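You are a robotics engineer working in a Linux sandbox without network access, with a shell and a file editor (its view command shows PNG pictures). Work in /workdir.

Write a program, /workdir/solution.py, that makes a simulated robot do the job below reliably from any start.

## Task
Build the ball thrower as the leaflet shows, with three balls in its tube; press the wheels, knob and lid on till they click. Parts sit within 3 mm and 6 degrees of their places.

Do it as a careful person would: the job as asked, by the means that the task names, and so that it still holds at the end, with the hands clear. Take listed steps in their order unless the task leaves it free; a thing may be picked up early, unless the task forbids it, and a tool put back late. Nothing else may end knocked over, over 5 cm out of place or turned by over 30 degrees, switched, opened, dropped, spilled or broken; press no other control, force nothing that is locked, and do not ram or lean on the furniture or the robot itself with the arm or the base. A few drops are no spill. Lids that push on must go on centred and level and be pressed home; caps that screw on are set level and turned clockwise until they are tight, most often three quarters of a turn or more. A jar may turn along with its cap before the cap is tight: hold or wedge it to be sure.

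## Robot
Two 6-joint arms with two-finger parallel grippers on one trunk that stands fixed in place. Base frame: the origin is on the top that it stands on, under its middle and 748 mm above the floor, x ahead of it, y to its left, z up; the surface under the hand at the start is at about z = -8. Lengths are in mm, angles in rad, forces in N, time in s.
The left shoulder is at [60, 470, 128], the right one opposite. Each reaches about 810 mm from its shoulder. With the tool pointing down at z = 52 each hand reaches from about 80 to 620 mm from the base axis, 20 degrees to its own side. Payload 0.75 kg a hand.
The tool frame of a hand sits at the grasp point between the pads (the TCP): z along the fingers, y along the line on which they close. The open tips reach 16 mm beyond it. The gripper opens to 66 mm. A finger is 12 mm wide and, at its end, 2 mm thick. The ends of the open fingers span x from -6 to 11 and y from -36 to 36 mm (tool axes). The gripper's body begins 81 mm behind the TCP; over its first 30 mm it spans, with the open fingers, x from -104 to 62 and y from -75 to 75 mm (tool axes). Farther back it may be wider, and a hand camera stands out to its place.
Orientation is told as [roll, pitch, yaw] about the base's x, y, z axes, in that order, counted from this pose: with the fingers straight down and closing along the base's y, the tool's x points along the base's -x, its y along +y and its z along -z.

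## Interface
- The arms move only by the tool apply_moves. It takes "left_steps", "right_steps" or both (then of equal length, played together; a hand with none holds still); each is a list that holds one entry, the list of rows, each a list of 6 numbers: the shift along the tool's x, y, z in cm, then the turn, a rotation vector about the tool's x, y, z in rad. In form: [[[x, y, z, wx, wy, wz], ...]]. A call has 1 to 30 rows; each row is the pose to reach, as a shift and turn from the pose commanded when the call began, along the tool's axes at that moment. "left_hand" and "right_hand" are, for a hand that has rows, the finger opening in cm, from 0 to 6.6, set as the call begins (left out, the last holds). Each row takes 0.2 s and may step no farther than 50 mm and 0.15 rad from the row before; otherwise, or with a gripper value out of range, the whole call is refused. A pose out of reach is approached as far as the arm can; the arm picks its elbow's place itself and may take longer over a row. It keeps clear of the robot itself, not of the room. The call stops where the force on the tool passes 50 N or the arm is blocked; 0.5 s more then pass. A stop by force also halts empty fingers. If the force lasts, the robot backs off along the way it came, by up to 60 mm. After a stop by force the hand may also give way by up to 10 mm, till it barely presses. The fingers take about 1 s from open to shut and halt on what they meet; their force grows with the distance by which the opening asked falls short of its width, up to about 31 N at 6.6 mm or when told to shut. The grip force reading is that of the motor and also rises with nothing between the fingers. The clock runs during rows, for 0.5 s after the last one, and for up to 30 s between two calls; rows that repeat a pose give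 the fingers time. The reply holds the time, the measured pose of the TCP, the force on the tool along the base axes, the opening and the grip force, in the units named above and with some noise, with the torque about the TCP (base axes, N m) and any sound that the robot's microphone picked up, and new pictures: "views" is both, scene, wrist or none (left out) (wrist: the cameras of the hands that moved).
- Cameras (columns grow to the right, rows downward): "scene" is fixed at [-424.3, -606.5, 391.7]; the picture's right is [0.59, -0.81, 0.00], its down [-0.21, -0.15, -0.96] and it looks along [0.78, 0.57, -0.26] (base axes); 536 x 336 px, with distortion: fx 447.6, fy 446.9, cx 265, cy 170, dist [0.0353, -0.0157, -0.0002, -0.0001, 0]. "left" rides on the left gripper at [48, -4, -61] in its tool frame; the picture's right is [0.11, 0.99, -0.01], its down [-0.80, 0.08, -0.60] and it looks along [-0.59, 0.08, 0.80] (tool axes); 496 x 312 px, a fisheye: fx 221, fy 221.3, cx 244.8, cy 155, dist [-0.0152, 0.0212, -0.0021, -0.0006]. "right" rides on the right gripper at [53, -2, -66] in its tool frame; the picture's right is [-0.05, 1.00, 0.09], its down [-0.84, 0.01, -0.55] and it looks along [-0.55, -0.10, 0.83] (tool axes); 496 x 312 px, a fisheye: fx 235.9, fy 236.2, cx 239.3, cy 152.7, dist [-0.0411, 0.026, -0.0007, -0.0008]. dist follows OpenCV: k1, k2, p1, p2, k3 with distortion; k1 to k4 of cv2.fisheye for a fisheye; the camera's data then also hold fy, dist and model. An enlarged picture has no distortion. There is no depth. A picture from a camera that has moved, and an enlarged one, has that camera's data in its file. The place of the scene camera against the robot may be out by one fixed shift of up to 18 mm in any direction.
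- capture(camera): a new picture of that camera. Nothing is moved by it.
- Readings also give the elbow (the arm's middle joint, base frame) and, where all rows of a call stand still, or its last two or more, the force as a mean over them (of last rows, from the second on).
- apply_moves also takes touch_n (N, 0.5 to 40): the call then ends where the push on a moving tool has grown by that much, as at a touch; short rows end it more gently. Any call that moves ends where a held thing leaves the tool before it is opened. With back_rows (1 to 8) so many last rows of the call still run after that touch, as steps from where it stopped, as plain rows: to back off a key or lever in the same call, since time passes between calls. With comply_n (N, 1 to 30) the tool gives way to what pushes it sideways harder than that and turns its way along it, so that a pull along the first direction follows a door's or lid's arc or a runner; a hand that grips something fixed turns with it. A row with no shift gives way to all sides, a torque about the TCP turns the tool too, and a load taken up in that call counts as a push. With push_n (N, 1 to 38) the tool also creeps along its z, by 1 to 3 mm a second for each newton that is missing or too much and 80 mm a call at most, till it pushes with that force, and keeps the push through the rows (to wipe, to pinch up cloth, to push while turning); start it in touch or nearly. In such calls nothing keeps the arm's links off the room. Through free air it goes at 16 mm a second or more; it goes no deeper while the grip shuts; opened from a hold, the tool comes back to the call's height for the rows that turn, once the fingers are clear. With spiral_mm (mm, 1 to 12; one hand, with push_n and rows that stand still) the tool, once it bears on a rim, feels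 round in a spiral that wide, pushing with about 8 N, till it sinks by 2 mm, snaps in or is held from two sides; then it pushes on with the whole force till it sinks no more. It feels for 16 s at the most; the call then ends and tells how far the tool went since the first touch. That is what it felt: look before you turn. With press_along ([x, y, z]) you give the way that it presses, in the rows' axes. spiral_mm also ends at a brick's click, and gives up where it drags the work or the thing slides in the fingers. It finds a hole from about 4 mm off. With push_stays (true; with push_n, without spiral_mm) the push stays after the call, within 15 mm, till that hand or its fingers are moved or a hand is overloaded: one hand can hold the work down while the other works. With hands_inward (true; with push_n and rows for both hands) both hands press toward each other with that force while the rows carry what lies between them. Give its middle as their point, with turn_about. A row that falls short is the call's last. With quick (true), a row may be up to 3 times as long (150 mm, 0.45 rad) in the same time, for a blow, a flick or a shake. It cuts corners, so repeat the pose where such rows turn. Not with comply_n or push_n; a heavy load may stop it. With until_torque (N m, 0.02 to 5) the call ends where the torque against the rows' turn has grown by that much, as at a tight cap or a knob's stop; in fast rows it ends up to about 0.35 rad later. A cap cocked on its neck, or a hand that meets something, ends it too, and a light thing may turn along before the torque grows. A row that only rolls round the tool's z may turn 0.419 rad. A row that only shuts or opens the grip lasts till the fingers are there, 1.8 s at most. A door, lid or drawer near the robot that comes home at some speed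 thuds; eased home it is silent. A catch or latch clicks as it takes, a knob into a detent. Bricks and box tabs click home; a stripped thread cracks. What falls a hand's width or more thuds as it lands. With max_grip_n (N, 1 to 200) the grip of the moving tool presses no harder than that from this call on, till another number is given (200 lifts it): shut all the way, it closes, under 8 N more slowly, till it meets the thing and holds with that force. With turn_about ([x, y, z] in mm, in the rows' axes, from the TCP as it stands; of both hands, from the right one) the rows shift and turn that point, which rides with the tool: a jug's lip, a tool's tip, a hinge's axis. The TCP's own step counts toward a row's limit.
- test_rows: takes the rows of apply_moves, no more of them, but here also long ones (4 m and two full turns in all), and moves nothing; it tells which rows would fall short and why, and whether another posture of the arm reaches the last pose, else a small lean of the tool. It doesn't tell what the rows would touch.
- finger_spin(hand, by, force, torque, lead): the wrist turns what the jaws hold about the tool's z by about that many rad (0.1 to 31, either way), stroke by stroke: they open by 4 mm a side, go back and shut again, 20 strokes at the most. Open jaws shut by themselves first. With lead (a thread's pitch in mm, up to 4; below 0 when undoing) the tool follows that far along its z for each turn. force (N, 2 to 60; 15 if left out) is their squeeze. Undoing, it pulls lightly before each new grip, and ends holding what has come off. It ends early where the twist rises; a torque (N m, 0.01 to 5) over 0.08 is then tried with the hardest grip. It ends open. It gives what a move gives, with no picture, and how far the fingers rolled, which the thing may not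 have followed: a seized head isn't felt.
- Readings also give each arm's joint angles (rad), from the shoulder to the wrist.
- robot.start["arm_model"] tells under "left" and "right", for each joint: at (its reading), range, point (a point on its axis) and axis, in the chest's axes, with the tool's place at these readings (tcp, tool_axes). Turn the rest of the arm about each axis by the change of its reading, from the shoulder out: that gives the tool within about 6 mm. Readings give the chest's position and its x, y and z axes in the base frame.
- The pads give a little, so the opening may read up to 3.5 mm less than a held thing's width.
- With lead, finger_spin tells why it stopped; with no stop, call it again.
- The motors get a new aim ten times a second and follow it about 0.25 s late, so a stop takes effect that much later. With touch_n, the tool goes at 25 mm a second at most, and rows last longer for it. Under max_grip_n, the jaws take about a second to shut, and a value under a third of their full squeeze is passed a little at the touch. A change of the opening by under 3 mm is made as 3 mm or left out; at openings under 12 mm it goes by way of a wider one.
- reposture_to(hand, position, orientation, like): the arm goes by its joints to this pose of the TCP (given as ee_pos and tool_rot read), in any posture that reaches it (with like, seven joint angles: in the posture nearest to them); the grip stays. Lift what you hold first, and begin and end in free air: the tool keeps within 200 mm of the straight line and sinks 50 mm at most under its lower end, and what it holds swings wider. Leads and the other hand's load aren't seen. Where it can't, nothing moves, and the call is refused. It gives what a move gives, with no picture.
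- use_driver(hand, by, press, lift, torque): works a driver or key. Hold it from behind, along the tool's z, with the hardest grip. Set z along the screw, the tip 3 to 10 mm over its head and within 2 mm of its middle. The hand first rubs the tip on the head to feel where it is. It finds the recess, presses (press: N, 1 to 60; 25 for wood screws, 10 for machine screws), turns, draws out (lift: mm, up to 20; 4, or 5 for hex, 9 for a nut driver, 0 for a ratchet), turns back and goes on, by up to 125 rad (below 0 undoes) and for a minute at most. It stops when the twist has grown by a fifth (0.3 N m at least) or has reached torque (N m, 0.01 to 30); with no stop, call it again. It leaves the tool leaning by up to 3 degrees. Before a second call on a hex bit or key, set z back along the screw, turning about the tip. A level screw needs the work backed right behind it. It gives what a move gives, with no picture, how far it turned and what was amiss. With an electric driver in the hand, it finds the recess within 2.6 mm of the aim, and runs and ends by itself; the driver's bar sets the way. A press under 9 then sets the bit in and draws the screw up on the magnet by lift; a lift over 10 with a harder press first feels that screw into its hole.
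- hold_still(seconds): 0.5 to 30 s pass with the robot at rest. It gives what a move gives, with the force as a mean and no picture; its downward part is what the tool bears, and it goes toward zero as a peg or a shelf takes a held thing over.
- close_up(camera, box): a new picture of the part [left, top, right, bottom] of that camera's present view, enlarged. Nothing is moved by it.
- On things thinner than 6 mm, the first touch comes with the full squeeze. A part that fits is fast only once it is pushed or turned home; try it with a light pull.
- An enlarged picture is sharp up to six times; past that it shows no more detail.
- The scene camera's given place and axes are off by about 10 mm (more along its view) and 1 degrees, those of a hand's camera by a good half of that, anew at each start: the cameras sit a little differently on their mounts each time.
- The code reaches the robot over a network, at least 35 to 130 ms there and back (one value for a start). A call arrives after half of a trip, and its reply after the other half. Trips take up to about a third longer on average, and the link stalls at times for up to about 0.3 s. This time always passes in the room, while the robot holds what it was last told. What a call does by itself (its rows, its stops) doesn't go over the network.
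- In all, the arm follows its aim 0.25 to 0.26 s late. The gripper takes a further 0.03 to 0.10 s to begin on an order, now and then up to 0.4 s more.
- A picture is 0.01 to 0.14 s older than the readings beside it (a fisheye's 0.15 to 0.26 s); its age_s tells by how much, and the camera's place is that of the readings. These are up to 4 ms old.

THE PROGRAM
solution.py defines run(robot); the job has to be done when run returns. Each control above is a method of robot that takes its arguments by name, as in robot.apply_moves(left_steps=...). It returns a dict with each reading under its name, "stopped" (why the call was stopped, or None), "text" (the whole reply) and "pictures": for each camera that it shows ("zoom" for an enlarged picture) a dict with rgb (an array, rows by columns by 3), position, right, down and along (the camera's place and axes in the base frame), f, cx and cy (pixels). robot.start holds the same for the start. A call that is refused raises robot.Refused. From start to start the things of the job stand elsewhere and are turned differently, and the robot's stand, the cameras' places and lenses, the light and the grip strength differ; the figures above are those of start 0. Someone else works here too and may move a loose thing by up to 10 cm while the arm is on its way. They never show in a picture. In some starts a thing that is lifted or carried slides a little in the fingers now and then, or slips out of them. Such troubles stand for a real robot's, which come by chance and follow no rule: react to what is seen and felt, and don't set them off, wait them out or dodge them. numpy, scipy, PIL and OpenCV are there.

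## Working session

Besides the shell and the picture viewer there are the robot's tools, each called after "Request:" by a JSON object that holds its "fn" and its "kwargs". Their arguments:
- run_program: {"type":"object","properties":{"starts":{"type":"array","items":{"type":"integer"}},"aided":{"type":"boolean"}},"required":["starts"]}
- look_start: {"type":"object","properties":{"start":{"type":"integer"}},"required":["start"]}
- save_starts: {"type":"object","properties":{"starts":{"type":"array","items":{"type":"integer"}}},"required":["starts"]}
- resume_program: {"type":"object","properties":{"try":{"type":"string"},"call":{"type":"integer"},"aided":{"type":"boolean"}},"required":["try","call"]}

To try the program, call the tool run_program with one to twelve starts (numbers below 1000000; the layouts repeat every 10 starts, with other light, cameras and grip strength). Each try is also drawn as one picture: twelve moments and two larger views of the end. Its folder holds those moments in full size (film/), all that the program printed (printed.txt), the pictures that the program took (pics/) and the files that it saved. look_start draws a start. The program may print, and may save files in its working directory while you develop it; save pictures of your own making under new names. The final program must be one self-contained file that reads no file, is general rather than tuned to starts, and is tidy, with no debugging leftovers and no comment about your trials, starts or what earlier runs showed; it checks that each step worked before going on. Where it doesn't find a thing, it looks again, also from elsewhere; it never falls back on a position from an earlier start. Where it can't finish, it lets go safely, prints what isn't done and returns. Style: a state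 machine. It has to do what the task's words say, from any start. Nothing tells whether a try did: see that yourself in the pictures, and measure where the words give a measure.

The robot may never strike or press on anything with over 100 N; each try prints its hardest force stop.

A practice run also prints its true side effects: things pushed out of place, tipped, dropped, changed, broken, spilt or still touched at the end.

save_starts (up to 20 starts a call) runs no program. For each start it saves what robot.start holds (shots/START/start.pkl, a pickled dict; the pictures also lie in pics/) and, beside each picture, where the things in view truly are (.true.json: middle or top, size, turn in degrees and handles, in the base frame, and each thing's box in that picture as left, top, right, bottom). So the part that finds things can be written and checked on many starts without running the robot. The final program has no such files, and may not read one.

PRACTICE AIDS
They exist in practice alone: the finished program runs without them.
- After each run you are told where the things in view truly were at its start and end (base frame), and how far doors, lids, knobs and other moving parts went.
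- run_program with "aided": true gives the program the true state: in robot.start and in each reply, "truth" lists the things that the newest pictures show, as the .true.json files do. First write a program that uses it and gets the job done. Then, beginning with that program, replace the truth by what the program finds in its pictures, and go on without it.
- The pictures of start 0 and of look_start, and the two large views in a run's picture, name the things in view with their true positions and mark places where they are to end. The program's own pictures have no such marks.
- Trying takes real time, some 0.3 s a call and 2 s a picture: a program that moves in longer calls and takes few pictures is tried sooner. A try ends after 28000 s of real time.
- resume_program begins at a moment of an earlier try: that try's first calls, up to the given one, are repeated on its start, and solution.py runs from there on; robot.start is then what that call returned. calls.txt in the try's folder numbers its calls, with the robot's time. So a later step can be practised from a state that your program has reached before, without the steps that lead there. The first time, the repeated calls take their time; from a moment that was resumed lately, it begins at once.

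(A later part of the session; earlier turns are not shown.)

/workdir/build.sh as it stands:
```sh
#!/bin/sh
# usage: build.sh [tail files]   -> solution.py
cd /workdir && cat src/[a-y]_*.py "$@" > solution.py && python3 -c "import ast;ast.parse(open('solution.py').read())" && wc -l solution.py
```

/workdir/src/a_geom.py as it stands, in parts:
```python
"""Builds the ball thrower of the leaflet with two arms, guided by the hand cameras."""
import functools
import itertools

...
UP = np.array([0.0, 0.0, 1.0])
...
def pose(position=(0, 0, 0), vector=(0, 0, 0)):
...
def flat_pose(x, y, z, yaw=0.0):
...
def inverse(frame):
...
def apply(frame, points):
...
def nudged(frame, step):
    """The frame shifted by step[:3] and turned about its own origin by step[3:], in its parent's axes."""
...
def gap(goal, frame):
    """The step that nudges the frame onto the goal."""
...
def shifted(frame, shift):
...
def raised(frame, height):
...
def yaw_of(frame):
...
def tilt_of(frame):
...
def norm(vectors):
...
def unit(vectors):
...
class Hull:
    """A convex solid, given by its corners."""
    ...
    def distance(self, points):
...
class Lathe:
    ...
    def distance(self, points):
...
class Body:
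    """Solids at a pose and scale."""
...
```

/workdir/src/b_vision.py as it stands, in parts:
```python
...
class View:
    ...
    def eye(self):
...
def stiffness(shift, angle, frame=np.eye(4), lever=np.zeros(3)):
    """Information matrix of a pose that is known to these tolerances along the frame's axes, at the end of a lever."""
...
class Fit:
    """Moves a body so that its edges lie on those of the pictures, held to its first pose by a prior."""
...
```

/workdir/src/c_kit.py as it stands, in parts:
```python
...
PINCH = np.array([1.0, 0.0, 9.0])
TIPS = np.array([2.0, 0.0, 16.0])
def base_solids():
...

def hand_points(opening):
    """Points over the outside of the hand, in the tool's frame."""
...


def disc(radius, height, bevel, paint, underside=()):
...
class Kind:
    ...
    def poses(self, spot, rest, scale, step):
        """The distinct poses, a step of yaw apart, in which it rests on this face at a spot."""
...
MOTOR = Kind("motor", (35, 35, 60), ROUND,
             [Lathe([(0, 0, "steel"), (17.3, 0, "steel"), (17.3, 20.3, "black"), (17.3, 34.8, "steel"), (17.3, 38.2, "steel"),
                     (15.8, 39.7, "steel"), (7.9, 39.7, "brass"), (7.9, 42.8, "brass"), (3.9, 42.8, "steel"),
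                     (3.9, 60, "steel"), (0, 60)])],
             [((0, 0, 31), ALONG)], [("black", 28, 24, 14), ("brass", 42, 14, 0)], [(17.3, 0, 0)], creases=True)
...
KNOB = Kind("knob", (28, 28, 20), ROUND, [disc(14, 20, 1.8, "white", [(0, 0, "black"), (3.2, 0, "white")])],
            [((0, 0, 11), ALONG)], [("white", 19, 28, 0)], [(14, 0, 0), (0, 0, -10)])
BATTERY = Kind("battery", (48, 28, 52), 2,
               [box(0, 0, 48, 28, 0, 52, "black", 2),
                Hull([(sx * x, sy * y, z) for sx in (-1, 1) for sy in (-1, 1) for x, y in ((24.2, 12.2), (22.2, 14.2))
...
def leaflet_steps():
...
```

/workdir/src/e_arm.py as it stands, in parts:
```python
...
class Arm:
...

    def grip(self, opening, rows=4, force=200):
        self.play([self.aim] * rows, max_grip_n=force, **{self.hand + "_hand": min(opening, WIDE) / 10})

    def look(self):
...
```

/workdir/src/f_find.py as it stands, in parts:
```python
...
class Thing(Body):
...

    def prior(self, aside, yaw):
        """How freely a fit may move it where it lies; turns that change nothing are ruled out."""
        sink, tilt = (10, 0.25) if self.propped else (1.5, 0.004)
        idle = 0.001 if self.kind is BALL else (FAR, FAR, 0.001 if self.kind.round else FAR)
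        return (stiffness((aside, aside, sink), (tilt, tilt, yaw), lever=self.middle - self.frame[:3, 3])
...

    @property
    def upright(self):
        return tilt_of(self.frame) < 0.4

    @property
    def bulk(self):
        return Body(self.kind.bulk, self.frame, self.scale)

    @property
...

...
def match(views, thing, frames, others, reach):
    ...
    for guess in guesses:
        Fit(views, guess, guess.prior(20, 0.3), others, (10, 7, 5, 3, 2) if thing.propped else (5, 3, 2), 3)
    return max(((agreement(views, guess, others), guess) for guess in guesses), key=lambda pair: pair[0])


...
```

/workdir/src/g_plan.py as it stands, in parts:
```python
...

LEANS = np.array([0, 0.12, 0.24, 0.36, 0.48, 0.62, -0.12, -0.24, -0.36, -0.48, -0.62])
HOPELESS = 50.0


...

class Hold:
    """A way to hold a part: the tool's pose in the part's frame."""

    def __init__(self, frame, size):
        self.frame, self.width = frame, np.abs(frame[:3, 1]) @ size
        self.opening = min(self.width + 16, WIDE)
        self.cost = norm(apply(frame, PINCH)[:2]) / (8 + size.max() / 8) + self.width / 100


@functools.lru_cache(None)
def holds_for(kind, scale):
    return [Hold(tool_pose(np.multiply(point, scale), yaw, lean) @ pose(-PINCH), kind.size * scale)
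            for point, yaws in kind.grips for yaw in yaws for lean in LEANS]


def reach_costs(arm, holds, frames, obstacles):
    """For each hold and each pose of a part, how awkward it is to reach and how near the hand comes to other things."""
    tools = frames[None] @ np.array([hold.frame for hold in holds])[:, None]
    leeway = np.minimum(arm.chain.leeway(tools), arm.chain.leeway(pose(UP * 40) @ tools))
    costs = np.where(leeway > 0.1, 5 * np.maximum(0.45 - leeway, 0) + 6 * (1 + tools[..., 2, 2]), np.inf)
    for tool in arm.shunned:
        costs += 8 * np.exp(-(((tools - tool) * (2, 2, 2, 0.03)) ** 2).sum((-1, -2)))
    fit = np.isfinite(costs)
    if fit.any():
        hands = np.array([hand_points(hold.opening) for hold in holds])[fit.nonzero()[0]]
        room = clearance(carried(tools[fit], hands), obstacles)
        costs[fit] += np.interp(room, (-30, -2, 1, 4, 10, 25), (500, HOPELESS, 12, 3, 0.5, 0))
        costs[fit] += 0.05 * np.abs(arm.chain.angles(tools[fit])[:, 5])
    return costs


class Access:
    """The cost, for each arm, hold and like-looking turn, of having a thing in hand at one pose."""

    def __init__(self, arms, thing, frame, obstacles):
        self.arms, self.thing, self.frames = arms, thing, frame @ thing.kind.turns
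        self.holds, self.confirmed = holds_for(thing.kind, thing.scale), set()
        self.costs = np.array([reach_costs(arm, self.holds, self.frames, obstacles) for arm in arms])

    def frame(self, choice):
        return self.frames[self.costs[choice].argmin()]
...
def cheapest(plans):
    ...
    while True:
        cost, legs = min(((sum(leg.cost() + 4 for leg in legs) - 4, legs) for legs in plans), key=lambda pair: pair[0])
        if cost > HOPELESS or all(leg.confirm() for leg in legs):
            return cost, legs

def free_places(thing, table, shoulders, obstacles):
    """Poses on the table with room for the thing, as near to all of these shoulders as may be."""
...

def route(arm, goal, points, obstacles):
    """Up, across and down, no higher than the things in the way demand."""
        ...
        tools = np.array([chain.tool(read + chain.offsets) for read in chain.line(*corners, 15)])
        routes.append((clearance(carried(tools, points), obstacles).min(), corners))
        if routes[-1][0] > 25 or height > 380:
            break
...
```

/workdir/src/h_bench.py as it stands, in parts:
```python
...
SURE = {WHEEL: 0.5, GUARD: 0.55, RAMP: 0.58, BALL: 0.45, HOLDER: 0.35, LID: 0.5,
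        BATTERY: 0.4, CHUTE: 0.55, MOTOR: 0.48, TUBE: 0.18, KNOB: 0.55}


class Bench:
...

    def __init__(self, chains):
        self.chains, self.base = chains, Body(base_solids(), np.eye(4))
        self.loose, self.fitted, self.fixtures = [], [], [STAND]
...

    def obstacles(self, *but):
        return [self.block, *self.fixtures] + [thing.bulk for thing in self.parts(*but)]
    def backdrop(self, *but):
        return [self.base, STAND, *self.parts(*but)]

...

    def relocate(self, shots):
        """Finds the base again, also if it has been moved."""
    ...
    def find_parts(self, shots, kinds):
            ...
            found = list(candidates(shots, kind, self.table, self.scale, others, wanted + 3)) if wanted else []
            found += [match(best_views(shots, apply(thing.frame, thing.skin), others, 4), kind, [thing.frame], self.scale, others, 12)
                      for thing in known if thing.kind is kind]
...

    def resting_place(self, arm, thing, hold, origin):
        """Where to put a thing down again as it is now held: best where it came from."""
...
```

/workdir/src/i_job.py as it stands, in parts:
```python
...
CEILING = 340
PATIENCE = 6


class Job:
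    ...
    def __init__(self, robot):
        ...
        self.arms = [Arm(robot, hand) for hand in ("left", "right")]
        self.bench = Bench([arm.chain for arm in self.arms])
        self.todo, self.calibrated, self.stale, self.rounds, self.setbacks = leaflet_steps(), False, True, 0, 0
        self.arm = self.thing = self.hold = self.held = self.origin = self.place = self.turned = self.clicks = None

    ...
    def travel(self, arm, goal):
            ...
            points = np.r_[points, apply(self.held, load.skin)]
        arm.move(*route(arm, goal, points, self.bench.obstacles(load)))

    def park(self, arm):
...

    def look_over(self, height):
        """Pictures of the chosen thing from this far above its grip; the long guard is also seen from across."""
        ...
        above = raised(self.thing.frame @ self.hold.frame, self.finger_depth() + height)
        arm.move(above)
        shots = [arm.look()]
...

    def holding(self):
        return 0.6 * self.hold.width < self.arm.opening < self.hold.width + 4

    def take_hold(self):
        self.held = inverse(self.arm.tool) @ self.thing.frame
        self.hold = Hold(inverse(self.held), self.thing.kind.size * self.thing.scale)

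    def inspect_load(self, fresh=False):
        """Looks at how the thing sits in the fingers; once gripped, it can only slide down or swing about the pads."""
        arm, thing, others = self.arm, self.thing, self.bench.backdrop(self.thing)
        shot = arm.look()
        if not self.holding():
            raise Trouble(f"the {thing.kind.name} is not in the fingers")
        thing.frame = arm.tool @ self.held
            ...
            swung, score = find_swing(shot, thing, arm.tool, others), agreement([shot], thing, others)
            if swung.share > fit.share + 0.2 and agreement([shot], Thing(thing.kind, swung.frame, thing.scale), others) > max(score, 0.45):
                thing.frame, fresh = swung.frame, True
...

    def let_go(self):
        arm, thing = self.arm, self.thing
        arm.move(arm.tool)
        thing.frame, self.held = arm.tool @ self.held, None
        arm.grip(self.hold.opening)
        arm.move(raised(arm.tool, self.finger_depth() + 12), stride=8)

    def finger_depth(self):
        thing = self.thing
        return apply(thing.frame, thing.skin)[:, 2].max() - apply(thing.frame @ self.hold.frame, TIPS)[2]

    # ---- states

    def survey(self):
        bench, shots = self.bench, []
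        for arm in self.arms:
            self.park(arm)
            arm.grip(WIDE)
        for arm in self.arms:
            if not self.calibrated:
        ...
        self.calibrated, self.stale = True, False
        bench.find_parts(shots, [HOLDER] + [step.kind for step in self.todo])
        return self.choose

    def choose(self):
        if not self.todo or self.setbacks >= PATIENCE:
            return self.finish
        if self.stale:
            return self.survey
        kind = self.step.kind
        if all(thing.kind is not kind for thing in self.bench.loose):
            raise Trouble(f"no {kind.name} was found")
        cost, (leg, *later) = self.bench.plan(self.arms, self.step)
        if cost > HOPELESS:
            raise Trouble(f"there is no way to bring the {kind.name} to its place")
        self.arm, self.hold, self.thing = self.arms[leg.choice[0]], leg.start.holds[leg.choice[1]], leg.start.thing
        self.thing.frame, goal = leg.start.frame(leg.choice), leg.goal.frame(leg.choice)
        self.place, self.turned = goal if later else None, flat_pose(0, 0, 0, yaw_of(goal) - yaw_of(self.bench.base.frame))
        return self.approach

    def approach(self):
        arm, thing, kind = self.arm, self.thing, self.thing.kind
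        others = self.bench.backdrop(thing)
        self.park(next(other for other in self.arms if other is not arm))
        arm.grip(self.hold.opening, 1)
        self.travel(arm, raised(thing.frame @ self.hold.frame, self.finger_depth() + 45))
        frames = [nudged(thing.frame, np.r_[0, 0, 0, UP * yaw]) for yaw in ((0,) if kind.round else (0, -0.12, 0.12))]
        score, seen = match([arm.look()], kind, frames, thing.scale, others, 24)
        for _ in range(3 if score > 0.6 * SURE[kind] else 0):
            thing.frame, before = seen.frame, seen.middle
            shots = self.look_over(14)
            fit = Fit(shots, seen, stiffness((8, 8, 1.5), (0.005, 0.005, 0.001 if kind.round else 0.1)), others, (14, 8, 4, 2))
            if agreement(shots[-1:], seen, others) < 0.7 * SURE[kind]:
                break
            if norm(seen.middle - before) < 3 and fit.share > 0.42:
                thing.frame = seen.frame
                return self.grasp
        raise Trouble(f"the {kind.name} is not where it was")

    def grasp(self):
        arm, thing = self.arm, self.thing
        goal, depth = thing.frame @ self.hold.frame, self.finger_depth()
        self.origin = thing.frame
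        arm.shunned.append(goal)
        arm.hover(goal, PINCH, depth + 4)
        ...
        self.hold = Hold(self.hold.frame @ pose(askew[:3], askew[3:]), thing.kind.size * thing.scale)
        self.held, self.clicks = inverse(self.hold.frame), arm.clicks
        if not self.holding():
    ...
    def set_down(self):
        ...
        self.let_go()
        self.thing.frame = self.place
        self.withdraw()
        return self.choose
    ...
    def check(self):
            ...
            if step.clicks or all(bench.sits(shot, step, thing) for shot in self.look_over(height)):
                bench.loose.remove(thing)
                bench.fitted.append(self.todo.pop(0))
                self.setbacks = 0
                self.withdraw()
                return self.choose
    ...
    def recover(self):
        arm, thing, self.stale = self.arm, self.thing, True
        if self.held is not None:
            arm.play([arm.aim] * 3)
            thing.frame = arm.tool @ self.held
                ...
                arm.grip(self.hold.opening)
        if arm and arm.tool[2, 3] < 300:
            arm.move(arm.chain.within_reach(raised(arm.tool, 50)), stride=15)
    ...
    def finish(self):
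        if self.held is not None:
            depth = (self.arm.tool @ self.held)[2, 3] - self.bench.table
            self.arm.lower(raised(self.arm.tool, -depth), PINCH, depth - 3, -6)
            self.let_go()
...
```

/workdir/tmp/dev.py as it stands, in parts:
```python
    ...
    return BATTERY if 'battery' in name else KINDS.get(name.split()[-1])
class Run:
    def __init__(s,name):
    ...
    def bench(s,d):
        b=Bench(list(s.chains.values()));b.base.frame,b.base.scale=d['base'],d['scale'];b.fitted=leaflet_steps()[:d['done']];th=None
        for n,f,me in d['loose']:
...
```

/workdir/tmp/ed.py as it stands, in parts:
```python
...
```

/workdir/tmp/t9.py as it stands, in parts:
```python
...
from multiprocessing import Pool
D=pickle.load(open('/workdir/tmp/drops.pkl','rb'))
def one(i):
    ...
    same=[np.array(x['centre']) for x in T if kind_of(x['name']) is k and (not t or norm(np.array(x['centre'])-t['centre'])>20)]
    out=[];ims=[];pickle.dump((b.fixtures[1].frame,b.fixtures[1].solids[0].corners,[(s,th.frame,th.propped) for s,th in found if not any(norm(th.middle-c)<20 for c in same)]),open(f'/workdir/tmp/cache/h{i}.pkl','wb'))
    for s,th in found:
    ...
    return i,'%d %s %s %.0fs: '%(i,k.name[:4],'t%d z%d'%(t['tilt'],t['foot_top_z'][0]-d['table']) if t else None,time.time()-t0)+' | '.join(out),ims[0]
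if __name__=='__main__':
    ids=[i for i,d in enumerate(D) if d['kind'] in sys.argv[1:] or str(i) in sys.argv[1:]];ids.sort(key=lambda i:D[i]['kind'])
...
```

```bash
cd /workdir && tail -5 tmp/t9.txt | cut -d'|' -f1-3; cat > tmp/e2.py <<'EOF'
import sys;sys.path.insert(0,'/workdir/tmp')
from ed import *
sub('a','import functools\n','import contextlib\nimport functools\n')
sub('f','''    @property
    def upright(self):
        return tilt_of(self.frame) < 0.4
''','''    @property
    def fallen(self):
        return self.kind is not BALL and (self.propped or tilt_of(self.frame) > 0.4)

    @property
    def heights(self):
        return apply(self.frame, self.skin)[:, 2]
''')
sub('e','''    def grip(self, opening, rows=4, force=200):
        self.play([self.aim] * rows, max_grip_n=force, **{self.hand + "_hand": min(opening, WIDE) / 10})
''','''    def grip(self, opening, rows=4):
        self.play([self.aim] * rows, **{self.hand + "_hand": min(opening, WIDE) / 10})

    def pinch(self, width):
        """Closes a little farther at each try, till the fingers just hold a thing that a firm grip would dent."""
        for opening in np.arange(width - 0.5, width - 7, -0.4):
            self.grip(width + 4, 2)
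            with contextlib.suppress(Trouble):
                self.grip(opening, 1)
            if np.mean([self.robot.hold_still(seconds=0.5)[self.hand + "_grasp_force"] for _ in range(5)]) > 0.7:
                return
''')
between('g','LEANS = ','HOPELESS','''LEANS = np.array([0, 0.12, 0.24, 0.36, 0.48, 0.62, -0.12, -0.24, -0.36, -0.48, -0.62])
ALL_ROUND = np.arange(64) * np.pi / 32
''')
between('g','class Hold:','    def frame(self, choice)','''class Hold:
    """A way to hold a part: the tool's pose in the part's frame, and the part's width between the fingers."""

    def __init__(self, frame, width, cost=0.0):
        self.frame, self.width, self.cost, self.opening = frame, width, cost, np.clip(width + 16, 36, WIDE)


@functools.lru_cache(None)
def holds_for(kind, scale, fallen):
    """Holds from above; for a part that has fallen, from all round."""
    holds = [Hold(pose(np.multiply(point, scale), vector) @ tool_pose((0, 0, 0), 0, lean) @ pose(-PINCH), width * scale,
                  norm(point[:2]) / (8 + kind.size.max() / 8) + width / 100)
             for point, vector, width in kind.grips + (kind.pivots if fallen else []) for lean in (ALL_ROUND if fallen else LEANS)]
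    part = Thing(kind, np.eye(4), scale)
    return [hold for hold in holds if clearance(apply(hold.frame, hand_points(hold.width + 16)), [part]) > 5]


def reach_costs(arm, holds, frames, obstacles, table):
    """For each hold and each pose of a part, how awkward it is to reach and how near the hand comes to other things."""
    tools = frames[None] @ np.array([hold.frame for hold in holds])[:, None]
    leeway = np.minimum(arm.chain.leeway(tools), arm.chain.leeway(pose(UP * 40) @ tools))
    costs = 5 * np.maximum(0.45 - leeway, 0) + 6 * (1 + tools[..., 2, 2]) + 20 * tools[..., 2, 1] ** 2
    for tool in arm.shunned:
        costs += 8 * np.exp(-(((tools - tool) * (2, 2, 2, 0.03)) ** 2).sum((-1, -2)))
    fit = (leeway > 0.1) & (tools[..., 2, 2] < 0.1)
    if fit.any():
        hands = np.array([hand_points(hold.opening) for hold in holds])[fit.nonzero()[0]]
        points = carried(tools[fit], hands)
        room = np.minimum(clearance(points, obstacles), points[:, hands[0, :, 2] < -20, 2].min(1) - table - 3)
        costs[fit] += np.interp(room, (-30, -2, 1, 4, 10, 25), (500, HOPELESS, 12, 3, 0.5, 0))
        costs[fit] += 0.05 * np.abs(arm.chain.angles(tools[fit])[:, 5])
    return np.where(fit, costs, np.inf)


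class Access:
    """The cost, for each arm, hold and like-looking turn, of having a thing in hand at one pose."""

    def __init__(self, arms, thing, frame, obstacles, table, extra=0):
        self.arms, self.thing, self.frames = arms, thing, frame @ thing.kind.turns
        self.holds, self.confirmed = holds_for(thing.kind, thing.scale, thing.fallen), set()
        self.costs = extra + np.array([reach_costs(arm, self.holds, self.frames, obstacles, table) for arm in arms])

''')
sub('c','def hand_points(opening):','@functools.lru_cache(None)\ndef hand_points(opening):')
between('g','def free_places','def route','''def free_places(thing, rest, table, shoulders, obstacles):
    """Poses on the table with room for the thing to rest on this face, as near to all of these shoulders as may be."""
    spots = GRID + UP * (table + 5)
    room = np.min([obstacle.distance(spots) for obstacle in obstacles], axis=0) - thing.kind.size[:2].min() / 2
    reach = np.max([norm(spots - shoulder) for shoulder in shoulders], axis=0).clip(350)
    chart = 1000 + 5 * np.minimum(room, 70 if thing.fallen else 40) - reach
    chart *= (room > 10) & (np.abs(GRID[..., 0] - 290) < 210) & (np.abs(GRID[..., 1]) < 300)
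    for spot in peaks(chart, 60, 6):
        for frame in thing.kind.poses(spot + UP * table, rest, thing.scale, 0.524):
            if clearance(apply(frame, thing.skin), obstacles) > 10:
                yield frame


''')
between('h','    def resting_place',None,'''    def suspects(self, shots, step):
        """Where the part for this step may have got to, the likeliest place first."""
        kind, scale, others = step.kind, self.scale, self.backdrop(*self.of_kind(step.kind))
        found = [*candidates(shots, kind, self.table, scale, others, 4), *strays(shots, kind, self.base, others, 4)]
        found += [match(best_views(shots, apply(thing.frame, thing.skin), others, 4), thing, [thing.frame], others, 6)
                  for thing in [*self.of_kind(kind), Thing(kind, self.seat(step), scale)]]
        ranked = best(found, len(found))
        return [thing for n, thing in enumerate(ranked) if all(other.bulk.distance(thing.middle) > 8 for other in ranked[:n])]

    def resting_place(self, arm, thing, hold, origin):
        """Where to put a thing down again as it is now held: best where it came from."""
        obstacles, kind = self.obstacles(thing), thing.kind
        spare = free_places(thing, kind.rests[0], self.table, [arm.chain.shoulder], obstacles)
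        places = np.vstack([[origin.frame]] + [place @ kind.turns for place in spare])
        costs = reach_costs(arm, [hold], places, obstacles, self.table)[0]
        return origin.frame if kind is BALL or costs[0] < min(costs.min() + 3, HOPELESS) else places[costs.argmin()]

    def access(self, thing, frame, *gone, extra=0):
        return Access(self.arms, thing, frame, self.obstacles(thing, *gone), self.table, extra)

    def stops(self, thing, arms, *barred, face=0):
        """Places on the table at which these arms can put a thing down; each face costs more than the one before."""
        shoulders, obstacles = [arm.chain.shoulder for arm in arms], [*self.obstacles(thing), *barred]
        return [self.access(thing, place, extra=7 * face)
                for place in free_places(thing, thing.kind.rests[face], self.table, shoulders, obstacles)]

    def plan_righting(self, thing):
        """The leg that stands a fallen part upright on the table, or else brings it nearer to that."""
        start, plans = self.access(thing, thing.frame), []
        for face in np.flatnonzero(thing.kind.rests[:, 2] >= 0):
            plans += [[Leg(start, stop)] for arm, costs in zip(self.arms, start.costs) if costs.min() < HOPELESS
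                      for stop in self.stops(thing, [arm], face=face)]
            if cheapest(plans)[0] < 7 * face + 12:
                break
        return cheapest(plans)

    def plan(self, step):
        """The legs that bring a part to its seat: at once, by way of the table, or after a neighbour has been set aside."""
        things, seat = self.of_kind(step.kind), raised(self.seat(step), step.fall * self.scale)
        things = [thing for thing in things if thing.fallen or thing.heights.min() > self.table + 20][:1] or things
        if things[0].fallen:
            return self.plan_righting(things[0])

        def direct(thing, *gone):
            return Leg(self.access(thing, thing.frame, *gone), self.access(thing, seat, *gone))

        plans = [[direct(thing)] for thing in things]
        if cheapest(plans)[0] > 7:
            plans += [[Leg(leg.start, stop), Leg(stop, leg.goal)] for leg, in plans for stop in self.stops(leg.start.thing, self.arms)]
        for thing, other in itertools.product(things, self.loose):
            movable = other.kind not in (HOLDER, BALL, thing.kind) and norm(other.middle - thing.middle) < 180
            if movable and cheapest(plans)[0] > 10:
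                then, aside = direct(thing, other), self.plan_aside(other, thing)[1]
                plans += [aside + [then]] + [aside + [Leg(then.start, legs[0].goal), legs[1]] for legs in plans
                                             if len(legs) == 2 and legs[0].start.thing is thing]
        return cheapest(plans)

    def plan_aside(self, neighbour, thing):
        arm = min(self.arms, key=lambda arm: norm(arm.chain.shoulder - neighbour.middle))
        start, barred = self.access(neighbour, neighbour.frame), Body([disc(130, 200, 1, "table")], thing.frame)
        return cheapest([[Leg(start, stop)] for stop in self.stops(neighbour, [arm], barred)])


''')
sub('h','''    def __init__(self, chains):
        self.chains, self.base = chains, Body(base_solids(), np.eye(4))''','''    def __init__(self, arms):
        self.arms, self.chains, self.base = arms, [arm.chain for arm in arms], Body(base_solids(), np.eye(4))''')
sub('h','''    def obstacles(self, *but):''','''    def of_kind(self, kind):
        return [thing for thing in self.loose if thing.kind is kind]

    def obstacles(self, *but):''')
sub('h','return [self.base, STAND, *self.parts(*but)]','return [self.base, *self.fixtures, *self.parts(*but)]')
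sub('h','others, 4), kind, [thing.frame], self.scale, others, 12)','others, 4), thing, [thing.frame], others, 12)')
sub('g','for legs in plans), key=lambda pair: pair[0])','for legs in plans),\n                         key=lambda pair: pair[0], default=(np.inf, []))')
sub('i','Bench([arm.chain for arm in self.arms])','Bench(self.arms)')
sub('tmp/dev.py',"b=Bench(list(s.chains.values()))","b=Bench([FakeArm(c,h) for h,c in s.chains.items()])")
sub('tmp/dev.py',"class Run:","class FakeArm:\n    def __init__(s,c,h): s.chain,s.hand,s.shunned=c,h,[]\n    def crowding(s,*a): return 0\nclass Run:")
EOF
python3 tmp/e2.py; grep -n "backdrop" src/*.py | cut -c1-140
```

```text
26 whee t0 z0 16s: 0.80 t0 e2 | 0.80 t0 e2 | 0.80 t0 e2 
33 whee t90 z0 17s: 0.77 t90 e5 | 0.76 t89 e5 | 0.47 t94 e184P 
41 whee t0 z0 16s: 0.79 t0 e2 | 0.79 t0 e2 | 0.79 t0 e2 
56 whee t180 z-2 17s: 0.73 t0 e2 | 0.73 t0 e2 | 0.72 t0 e2 
64 whee t0 z0 16s: 0.81 t0 e4 | 0.81 t0 e4 | 0.81 t0 e4 
src/f_find.py:185:        backdrop = drawing(others, view.eye, view.rays(pixels))[0]
src/f_find.py:187:            both = np.stack([drawn - backdrop, sample(view.tones, pixels) - backdrop], 1)[plain]
src/h_bench.py:39:    def backdrop(self, *but):
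src/h_bench.py:74:        base, others = self.sight(shot) or self.base, self.backdrop(thing)
src/h_bench.py:109:        kind, scale, others = step.kind, self.scale, self.backdrop(*self.of_kind(step.kind))
src/i_job.py:88:        arm, thing, others = self.arm, self.thing, self.bench.backdrop(self.thing)
src/i_job.py:179:        others = self.bench.backdrop(thing)
```

```bash
cd /workdir && cat > tmp/e3.py <<'EOF'
import sys;sys.path.insert(0,'/workdir/tmp')
from ed import *
sub('h','return [self.base, *self.fixtures, *self.parts(*but)]','return [self.base, STAND, *self.parts(*but)]')
sub('h','step.kind, self.scale, self.backdrop(*self.of_kind(step.kind))','step.kind, self.scale, [self.base, *self.fixtures, *self.parts(*self.of_kind(step.kind))]')
sub('i','PATIENCE = 6\n','PATIENCE = 7\nMOST_GRASPS = 16\n')
sub('i','''        self.todo, self.calibrated, self.stale, self.rounds, self.setbacks = leaflet_steps(), False, True, 0, 0
''','''        self.todo, self.calibrated, self.stale, self.mislaid = leaflet_steps(), False, True, False
        self.rounds = self.setbacks = self.grasps = 0
''')
sub('i','''        arm.move(*route(arm, goal, points, self.bench.obstacles(load)))
''','''        arm.move(*route(arm, goal, points, self.bench.obstacles(load), self.bench.table))
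''')
sub('g','def route(arm, goal, points, obstacles):','def route(arm, goal, points, obstacles, table):')
sub('g','''        routes.append((clearance(carried(tools, points), obstacles).min(), corners))
''','''        swept = carried(tools, points)
        routes.append((min(clearance(swept, obstacles).min(), swept[..., 2].min() - table + 10), corners))
''')
between('i','    def look_over','        arm.move(above)','''    def over_thing(self, height):
        """A pose this far above the chosen thing from which the camera has it well in view."""
        tool = raised(self.thing.frame @ self.hold.frame, self.finger_depth() + height)
        if not self.thing.fallen:
            return tool
        return self.arm.chain.within_reach(self.clear_of_things(tool_pose(tool[:3, 3], np.arctan2(-tool[0, 1], tool[1, 1])), 8))

    def look_round(self, thing):
        """Pictures of a thing from near by and from several sides."""
        arm, other = sorted(self.arms, key=lambda arm: norm(arm.chain.shoulder - thing.middle))
        self.park(other)
        outward, shots = thing.middle - arm.chain.shoulder, []
        for yaw in np.arctan2(outward[1], outward[0]) + np.array([-2.3, -0.8, 0.8, 2.3]):
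            spot = (*thing.middle[:2] - 45 * np.array([np.cos(yaw), np.sin(yaw)]), thing.heights.max() + 45)
            goal = arm.chain.within_reach(self.clear_of_things(tool_pose(spot, yaw), 25))
            if arm.chain.leeway(goal) > 0.1 and not arm.crowding(goal, WIDE):
                self.travel(arm, goal)
                shots.append(arm.look())
        return shots

    def look_over(self, height):
        """Pictures of the chosen thing from this far above its grip; the long guard is also seen from across."""
        arm, above, points, obstacles = self.arm, self.over_thing(height), hand_points(WIDE), self.bench.obstacles()
''')
between('i','    def holding','    def inspect_load','''    def holding(self):
        """Whether the thing is in the fingers; a ball is held so lightly that only the camera can tell."""
        arm, thing = self.arm, self.thing
        if thing.kind is BALL:
            ball = thing.at(arm.tool @ self.held)
            return Fit([arm.look()], ball, stiffness(3, 0.001), self.bench.backdrop(thing), (12, 6, 3, 2)).share > 0.35
        return 0.6 * self.hold.width < arm.opening < self.hold.width + 4

    def take_hold(self):
        self.held = inverse(self.arm.tool) @ self.thing.frame
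        self.hold = Hold(inverse(self.held), self.hold.width)

''')
sub('i','agreement([shot], Thing(thing.kind, swung.frame, thing.scale), others)','agreement([shot], thing.at(swung.frame), others)')
between('i','    def let_go','    # ---- states','''    def let_go(self):
        """Opens the fingers and draws them off: upward, or along themselves where the part overhangs them."""
        arm, thing = self.arm, self.thing
        arm.move(arm.tool)
        thing.frame, self.held = arm.tool @ self.held, None
        arm.grip(self.hold.opening)
        rise = np.array([raised(arm.tool, height) for height in range(0, 100, 4)])
        way = UP if clearance(carried(rise, hand_points(self.hold.width + 16)), [thing]).min() > 0 else -arm.tool[:3, 2]
        arm.move(shifted(arm.tool, way * (self.finger_depth() + 12)), stride=8)

    def finger_depth(self):
        return self.thing.heights.max() - apply(self.thing.frame @ self.hold.frame, TIPS)[2]

    def tick_off(self, thing):
        self.bench.loose.remove(thing)
        self.bench.fitted.append(self.todo.pop(0))
        self.setbacks = self.grasps = 0

''')
between('i','''        bench.find_parts(shots, [HOLDER]''','''            thing.frame, before = ''','''        bench.find_parts(shots, [HOLDER] + [step.kind for step in self.todo])
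        return functools.partial(self.search, shots) if self.mislaid else self.choose

    def search(self, shots):
        bench, kind, self.mislaid = self.bench, self.step.kind, False
        wanted, found = sum(step.kind is kind for step in self.todo), []
        suspects = bench.suspects(shots, self.step)[:wanted + 3]
        bench.loose = [thing for thing in bench.loose if thing.kind is not kind] + suspects
        others = bench.backdrop(*suspects)
        for suspect in suspects:
            near = self.look_round(suspect) if len(found) < wanted else []
            score, thing = identify(near, suspect, others) if near else (0, None)
            if score > SURE_NEAR.get(kind, 0.6) and all(other.bulk.distance(thing.middle) > 5 for other in found):
                found.append(thing)
        bench.loose = [thing for thing in bench.loose if thing.kind is not kind] + found
        return self.choose

    def choose(self):
        if not self.todo or self.setbacks >= PATIENCE or self.grasps >= MOST_GRASPS:
            return self.finish
        if self.stale:
            return self.survey
        bench, kind = self.bench, self.step.kind
        if not bench.of_kind(kind):
            raise Trouble(f"no {kind.name} was found")
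        for thing in bench.of_kind(kind):
            if bench.is_home(thing, self.step):
                self.tick_off(thing)
                return self.choose
        cost, legs = bench.plan(self.step)
        if cost > HOPELESS:
            raise Trouble(f"there is no way to bring the {kind.name} to its place")
        leg = legs[0]
        self.arm, self.hold, self.thing = self.arms[leg.choice[0]], leg.start.holds[leg.choice[1]], leg.start.thing
        self.thing.frame, goal = leg.start.frame(leg.choice), leg.goal.frame(leg.choice)
        self.place = goal if len(legs) > 1 or self.thing.fallen else None
        self.turned = flat_pose(0, 0, 0, yaw_of(goal) - yaw_of(bench.base.frame))
        return self.approach

    def approach(self):
        arm, thing, kind = self.arm, self.thing, self.thing.kind
        others = self.bench.backdrop(thing)
        self.park(next(other for other in self.arms if other is not arm))
        arm.grip(WIDE if thing.fallen else self.hold.opening, 1)
        self.travel(arm, self.over_thing(45))
        yaws = (0,) if kind.round and not thing.fallen else (0, -0.12, 0.12)
        score, seen = match([arm.look()], thing, [nudged(thing.frame, np.r_[0, 0, 0, UP * yaw]) for yaw in yaws], others, 24)
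        for _ in range(3 if score > 0.6 * SURE[kind] else 0):
''')
sub('i','fit = Fit(shots, seen, stiffness((8, 8, 1.5), (0.005, 0.005, 0.001 if kind.round else 0.1)), others, (14, 8, 4, 2))',
 'fit = Fit(shots, seen, seen.prior(8, 0.1), others, (14, 8, 4, 2))')
between('i','''        self.origin = thing.frame
''','''        self.held, self.clicks = ''','''        self.origin, self.grasps = thing.at(thing.frame), self.grasps + 1
        arm.shunned.append(goal)
        if thing.fallen:
            arm.grip(self.hold.opening, 1)
            self.travel(arm, raised(goal, depth + 12))
        arm.hover(goal, PINCH, depth + 4)
        if arm.lower(goal, PINCH, depth, 0) > 4:
            raise Trouble(f"the fingers did not get round the {thing.kind.name}")
        if thing.kind is BALL:
            arm.pinch(self.hold.width)
        else:
            arm.grip(0, 7)
        askew = gap(inverse(goal) @ arm.tool, np.eye(4)) * (1, 0, 1, 0, 1, 0)
        self.hold = Hold(self.hold.frame @ pose(askew[:3], askew[3:]), self.hold.width)
''')
sub('i','''        self.thing.frame = self.place
''','''        self.thing.frame, self.thing.propped = self.place, self.thing.propped and self.place is self.origin.frame
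''')
sub('i','''                bench.loose.remove(thing)
                bench.fitted.append(self.todo.pop(0))
                self.setbacks = 0
''','''                self.tick_off(thing)
''')
between('i','''        if self.held is not None:
            arm.play([arm.aim] * 3)''','''        if arm and arm.tool''','''        self.mislaid |= self.setbacks > 1 and bool(self.todo)
        if self.held is not None:
            arm.play([arm.aim] * 3)
            thing.frame = arm.tool @ self.held
            lost = arm.opening < 3 or thing.kind is BALL and not self.holding()
            if lost or thing.heights.min() < self.origin.heights.min() + 6:
                self.held, self.mislaid = None, True
                arm.grip(self.hold.opening)
''')
sub('i','''            depth = (self.arm.tool @ self.held)[2, 3] - self.bench.table
''','''            depth = self.thing.at(self.arm.tool @ self.held).heights.min() - self.bench.table
''')
sub('h','''    def relocate(self, shots):''','''    def is_home(self, thing, step):
        """Whether a part that needs no press has fallen right into its seat."""
        misses = [gap(thing.frame, seat) * (1, 1, 1, 50, 50, 25) for seat in self.seat(step) @ thing.kind.turns]
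        return not step.clicks and norm(np.array(misses)).min() < (12 if step.fall else 5)

    def relocate(self, shots):''')
sub('h','''TUBE: 0.18, KNOB: 0.55}
''','''TUBE: 0.18, KNOB: 0.55}
SURE_NEAR = {TUBE: 0.3, BATTERY: 0.5, MOTOR: 0.55}
''')
sub('f','''    def prior(self, aside, yaw):
        """How freely a fit may move it where it lies; turns that change nothing are ruled out."""
        sink, tilt = (10, 0.25) if self.propped else (1.5, 0.004)
''','''    def prior(self, aside, yaw, sink=1.5, tilt=0.004):
        """How freely a fit may move it where it lies; turns that change nothing are ruled out."""
''')
sub('f','''        Fit(views, guess, guess.prior(20, 0.3), others, (10, 7, 5, 3, 2) if thing.propped else (5, 3, 2), 3)
''','''        if thing.propped and len(views) > 1:
            Fit(views, guess, guess.prior(20, 0.3, 10, 0.25), others, (14, 10, 7, 5, 3, 2), 3)
        else:
            Fit(views, guess, guess.prior(20, 0.3), others, (5, 3, 2), 3)
''')
open('/workdir/src/f_find.py','a').write('''def identify(views, suspect, others):
    """How a part lies, by pictures from near by, and how sure that is."""
    kind, scale = suspect.kind, suspect.scale
    found = [match(views, suspect, [suspect.frame], others, 8)]
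    for rest in kind.rests:
        floor = suspect.middle[2] - norm(rest) * scale if suspect.propped else suspect.floor
        found.append(match(views, suspect, kind.poses(np.r_[suspect.middle[:2], floor], rest, scale, 12 / kind.size.max()), others, 16))
    return max(found, key=lambda pair: pair[0])


''')
sub('f','''    @property
    def heights(self):''','''    @property
    def floor(self):
        """The height of the face that it lies on."""
        return self.middle[2] - self.scale * norm(max(self.kind.rests, key=lambda rest: unit(rest) @ self.frame[2, :3]))

    @property
    def heights(self):''')
EOF
python3 tmp/e3.py && ./build.sh && cat > tmp/t10.py <<'EOF'
from dev import *
from multiprocessing import Pool
D=pickle.load(open('/workdir/tmp/drops.pkl','rb'))
def lean(T): return np.degrees(np.arctan2(-T[2,0],-T[2,2]))
def one(i):
    d=D[i];t=d['t'];k=KINDS[d['kind']];r=Run(d['run']);dd=[x for x in r.S if x['state']=='survey' and x['round']==d['round']][-1];b=r.bench(r.S[min([x is dd for x in r.S].index(True)+1,len(r.S)-1)])[0];t0=time.time()
    lf,lc,H=pickle.load(open(f'/workdir/tmp/cache/h{i}.pkl','rb'));b.fixtures.append(Body([Hull(lc,'white')],lf))
    th=Thing(k,H[0][1],b.scale,H[0][2]);b.loose=[x for x in b.loose if x.kind is not k]+[th]
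    if not th.fallen or (t and norm(th.middle-t['centre'])>15): return ''
    out='%d %s up%s at%s:'%(i,k.name,th.frame[2,:3].round(1),th.middle.round())
    for n in range(4):
        c,legs=b.plan_righting(th)
        if c>HOPELESS: out+=' HOPELESS %.0f'%c;break
        l=legs[0];h=l.start.holds[l.choice[1]];g=l.goal.frame(l.choice)
        out+=' [%.1f %s w%d %d>%d up%s]'%(c,'LR'[l.choice[0]],h.width,lean(l.start.frame(l.choice)@h.frame),lean(g@h.frame),'xyz'[np.abs(g[2,:3]).argmax()]);th.frame,th.propped=g,False
        if not th.fallen: break
    return out+' %.0fs\n'%(time.time()-t0)
if __name__=='__main__':
    for k in KINDS.values():
        if k is not HOLDER: print(k.name,len(holds_for(k,1.,False)),len(k.grips)*11,len(holds_for(k,1.,True)),end='; ')
    ids=[i for i,d in enumerate(D) if d['kind'] in sys.argv[1:] or str(i) in sys.argv[1:] or len(sys.argv)<2];ids.sort(key=lambda i:D[i]['kind'])
    for l in Pool(2).imap(one,ids): print(l.replace('. ',' ').replace('  ',' ').replace('-0 ','0 '),end='',flush=True)
EOF
cd tmp && timeout 570 python3 t10.py
```

```text
1837 solution.py
chute 33 33 265; motor 11 11 64; wheel 11 11 64; ramp 44 44 256; guard 33 33 217; knob 11 11 64; battery 44 44 256; tube 11 11 45; ball 11 11 64; lid 11 11 64; 6 battery up[0 1 0.] at[ 1 125  9.]: [15.1 L w51 -5>-5 upy] [4.8 L w51 39>-50 upz] 11s
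14 battery up[0 1 0.] at[115 183  9.]: [4.5 L w50 -39>50 upz] 2s
22 battery up[0 1 0.] at[46 86 11.]: [17.2 L w45 11>11 upy] [4.7 L w45 45>-45 upz] 13s
37 battery up[ 0 1 -0.] at[169 100  9.]: [7.5 L w48 50>-39 upz] 2s
53 battery up[ 1 0 -0.] at[226 321 25.]: [11.3 L w28 61>-28 upz] 1s
0 chute up[0 1 0.] at[-35 126 11.]: [13.1 L w41 45>-45 upx] [4.0 L w36 -45>45 upz] 9s
8 chute up[ 0 0 -1.] at[283 112 65.]: [30.5 R w35 22>-67 upx] [4.0 R w35 -50>39 upz] 17s
16 chute up[0 1 -0.] at[90 57 14.]: [11.9 R w36 39>-50 upx] [4.8 R w32 -39>50 upz] 13s
24 chute up[0 1 0.] at[169 118 11.]: [12.7 L w35 -33>56 upx] [4.9 L w31 56>-33 upz] 11s
31 chute up[0 1 -0.] at[176 305 12.]: [14.7 L w38 50>-39 upx] [4.0 L w34 -45>45 upz] 7s
47 chute up[0 1 0.] at[101 290 17.]: [12.1 L w38 -33>56 upx] [4.5 L w34 -39>50 upz] 7s
62 chute up[ 0 1 -0.] at[115 187 13.]: [12.1 L w38 -39>50 upx] [4.0 L w33 50>-39 upz] 10s
4 guard up[ 1 -0.1 0.2] at[356 -84 40.]: [7.3 L w8 -24>56 upz] 1s
12 guard up[ 0 0 -1.] at[ 353 -135  42.]: [13.6 R w8 -50>39 upx] [7.5 L w8 -33>56 upz] 6s
20 guard up[0 0 1.] at[314  2 78.]: [0.4 L w28 5>5 upz] 2s
28 guard up[ 1 0 -0.1] at[290 -22 48.]: [10.6 L w7 -36>56 upz] 1s
35 guard up[0 0 1.] at[369 37 79.]: [0.4 L w30 5>5 upz] 2s
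43 guard up[ 0.9 0 -0.5] at[ 373 -147  27.]: [10.9 R w7 5>-22 upx] [7.3 R w7 45>-45 upz] 7s
51 guard up[ 0 -0.2 1 ] at[404 23 59.]: [1.2 R w30 21>11 upz] 2s
58 guard up[0 0 1.] at[265 0 73.]: [0.4 L w31 0>0 upz] 1s
66 guard up[ 0 0 1.] at[314  9 68.]: [0.4 L w29 0>0 upz] 2s
74 guard up[ 0.9 0  0.4] at[274 25 65.]: [5.7 L w7 24>-45 upz] 1s
5 knob up[ 1 0 -0.] at[ 0 107  8.]: [9.6 L w29 -5>-5 upx] [9.5 L w29 -39>50 upz] 13s
13 knob up[-0.1 0.3 0.9] at[289 50 53.]: [2.4 R w29 0>-16 upz] 1s
29 knob up[0.1 0 1 ] at[238 65 32.]: [6.7 L w25 -2>-5 upz] 1s
36 knob up[0 0 1.] at[306 122 34.]: [7.7 L w28 -1>0 upz] 1s
44 knob up[1 0 0.] at[155 -37 10.]: [6.8 R w25 50>-39 upz] 1s
52 knob up[ 0 0 1.] at[316 184 57.]: [1.1 L w28 12>11 upz] 1s
67 knob up[0 0 1.] at[254 76 41.]: [1.2 L w27 -1>0 upz] 1s
75 knob up[0 0 1.] at[219 -16 36.]: [4.8 R w26 0>0 upz] 1s
2 motor up[ 1 0 0.] at[ 193 -229  10.]: [6.9 R w37 44>-45 upz] 1s
9 motor up[ 1 0 0.] at[163 -27 13.]: [7.4 L w36 0>0 upx] [9.0 L w36 45>-45 upz] 16s
17 motor up[1 0 0.] at[ 72 -236  13.]: [4.5 R w33 44>-45 upz] 1s
25 motor up[ 1 0 -0.] at[ 149 -171  11.]: [4.6 R w32 45>-45 upz] 1s
40 motor up[1 0 0.] at[ 222 -123  12.]: [6.6 R w32 -39>50 upz] 1s
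49 motor up[ 1 0 0.] at[ 263 -200  17.]: [10.1 R w35 -28>61 upz] 1s
55 motor up[ 1 0 -0.] at[ 137 -153  14.]: [4.3 R w36 -39>50 upz] 1s
63 motor up[ 1 0 -0.] at[149 -10 12.]: [5.6 R w34 -33>56 upz] 1s
71 motor up[1 0 0.] at[ 254 -387  12.]: [8.8 R w33 44>-45 upz] 1s
72 motor up[ 1 0 -0.] at[132 -44 13.]: [7.6 R w33 0>0 upx] [5.7 R w33 -33>56 upz] 15s
3 ramp up[ 0.6 0 -0.8] at[202 -54 40.]: [14.3 R w42 28>-22 upx] [7.5 R w42 0>0 upx] [7.5 R w42 0>0 upx] [7.5 R w42 0>0 upx] 17s
19 ramp up[ 0.6 0.3 -0.7] at[239 -29 45.]: [15.5 R w37 -5>45 upx] [5.9 R w37 50>-39 upz] 6s
27 ramp up[1 0 0.] at[ 390 -210  9.]: HOPELESS inf 0s
34 ramp up[0 0 1.] at[380 -23 51.]: [0.8 R w39 0>0 upz] 2s
42 ramp up[-1 0 -0.] at[ 256 -212  11.]: [8.3 L w36 50>-39 upz] 2s
50 ramp up[ 1 0 -0.] at[440 -6 47.]: [9.1 R w39 17>16 upx] [4.6 R w39 -39>50 upz] 7s
57 ramp up[ 1 0 -0.] at[ 241 -204  13.]: [4.6 R w40 -39>50 upz] 1s
65 ramp up[ 0.9 -0.2 -0.3] at[314  5 46.]: HOPELESS inf 0s
73 ramp up[-1 0 -0.] at[ 274 -146  12.]: [5.0 R w37 45>-45 upz] 2s
7 tube up[ 1 0 -0.] at[98 52 20.]: HOPELESS 56 7s
15 tube up[ 1 0 0.] at[284 297 21.]: [4.6 L w51 39>-50 upz] 0s
23 tube up[ 1 0 -0.] at[408 234 21.]: [19.8 L w46 11>11 upx] [4.4 R w46 33>-56 upz] 6s
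30 tube up[ 1 0 0.] at[223 429 16.]: [4.3 L w45 -33>56 upz] 1s
38 tube up[ 1 0 0.] at[277 334 19.]: [4.2 L w49 44>-45 upz] 1s
46 tube up[ 1 0 0.] at[310 196 18.]: [9.7 L w45 0>90 upz] 1s
61 tube up[1 0 0.] at[212 290 22.]: [5.8 L w50 22>-67 upz] 1s
69 tube up[ 1 0 -0.] at[310 319 19.]: [4.6 L w48 -39>50 upz] 1s
10 wheel up[ 1 0 0.] at[ 276 -179  25.]: [4.7 R w58 50>-39 upz] 1s
33 wheel up[ 1 0 -0.] at[ 277 -106  23.]: [8.9 R w56 56>-33 upz] 1s
```

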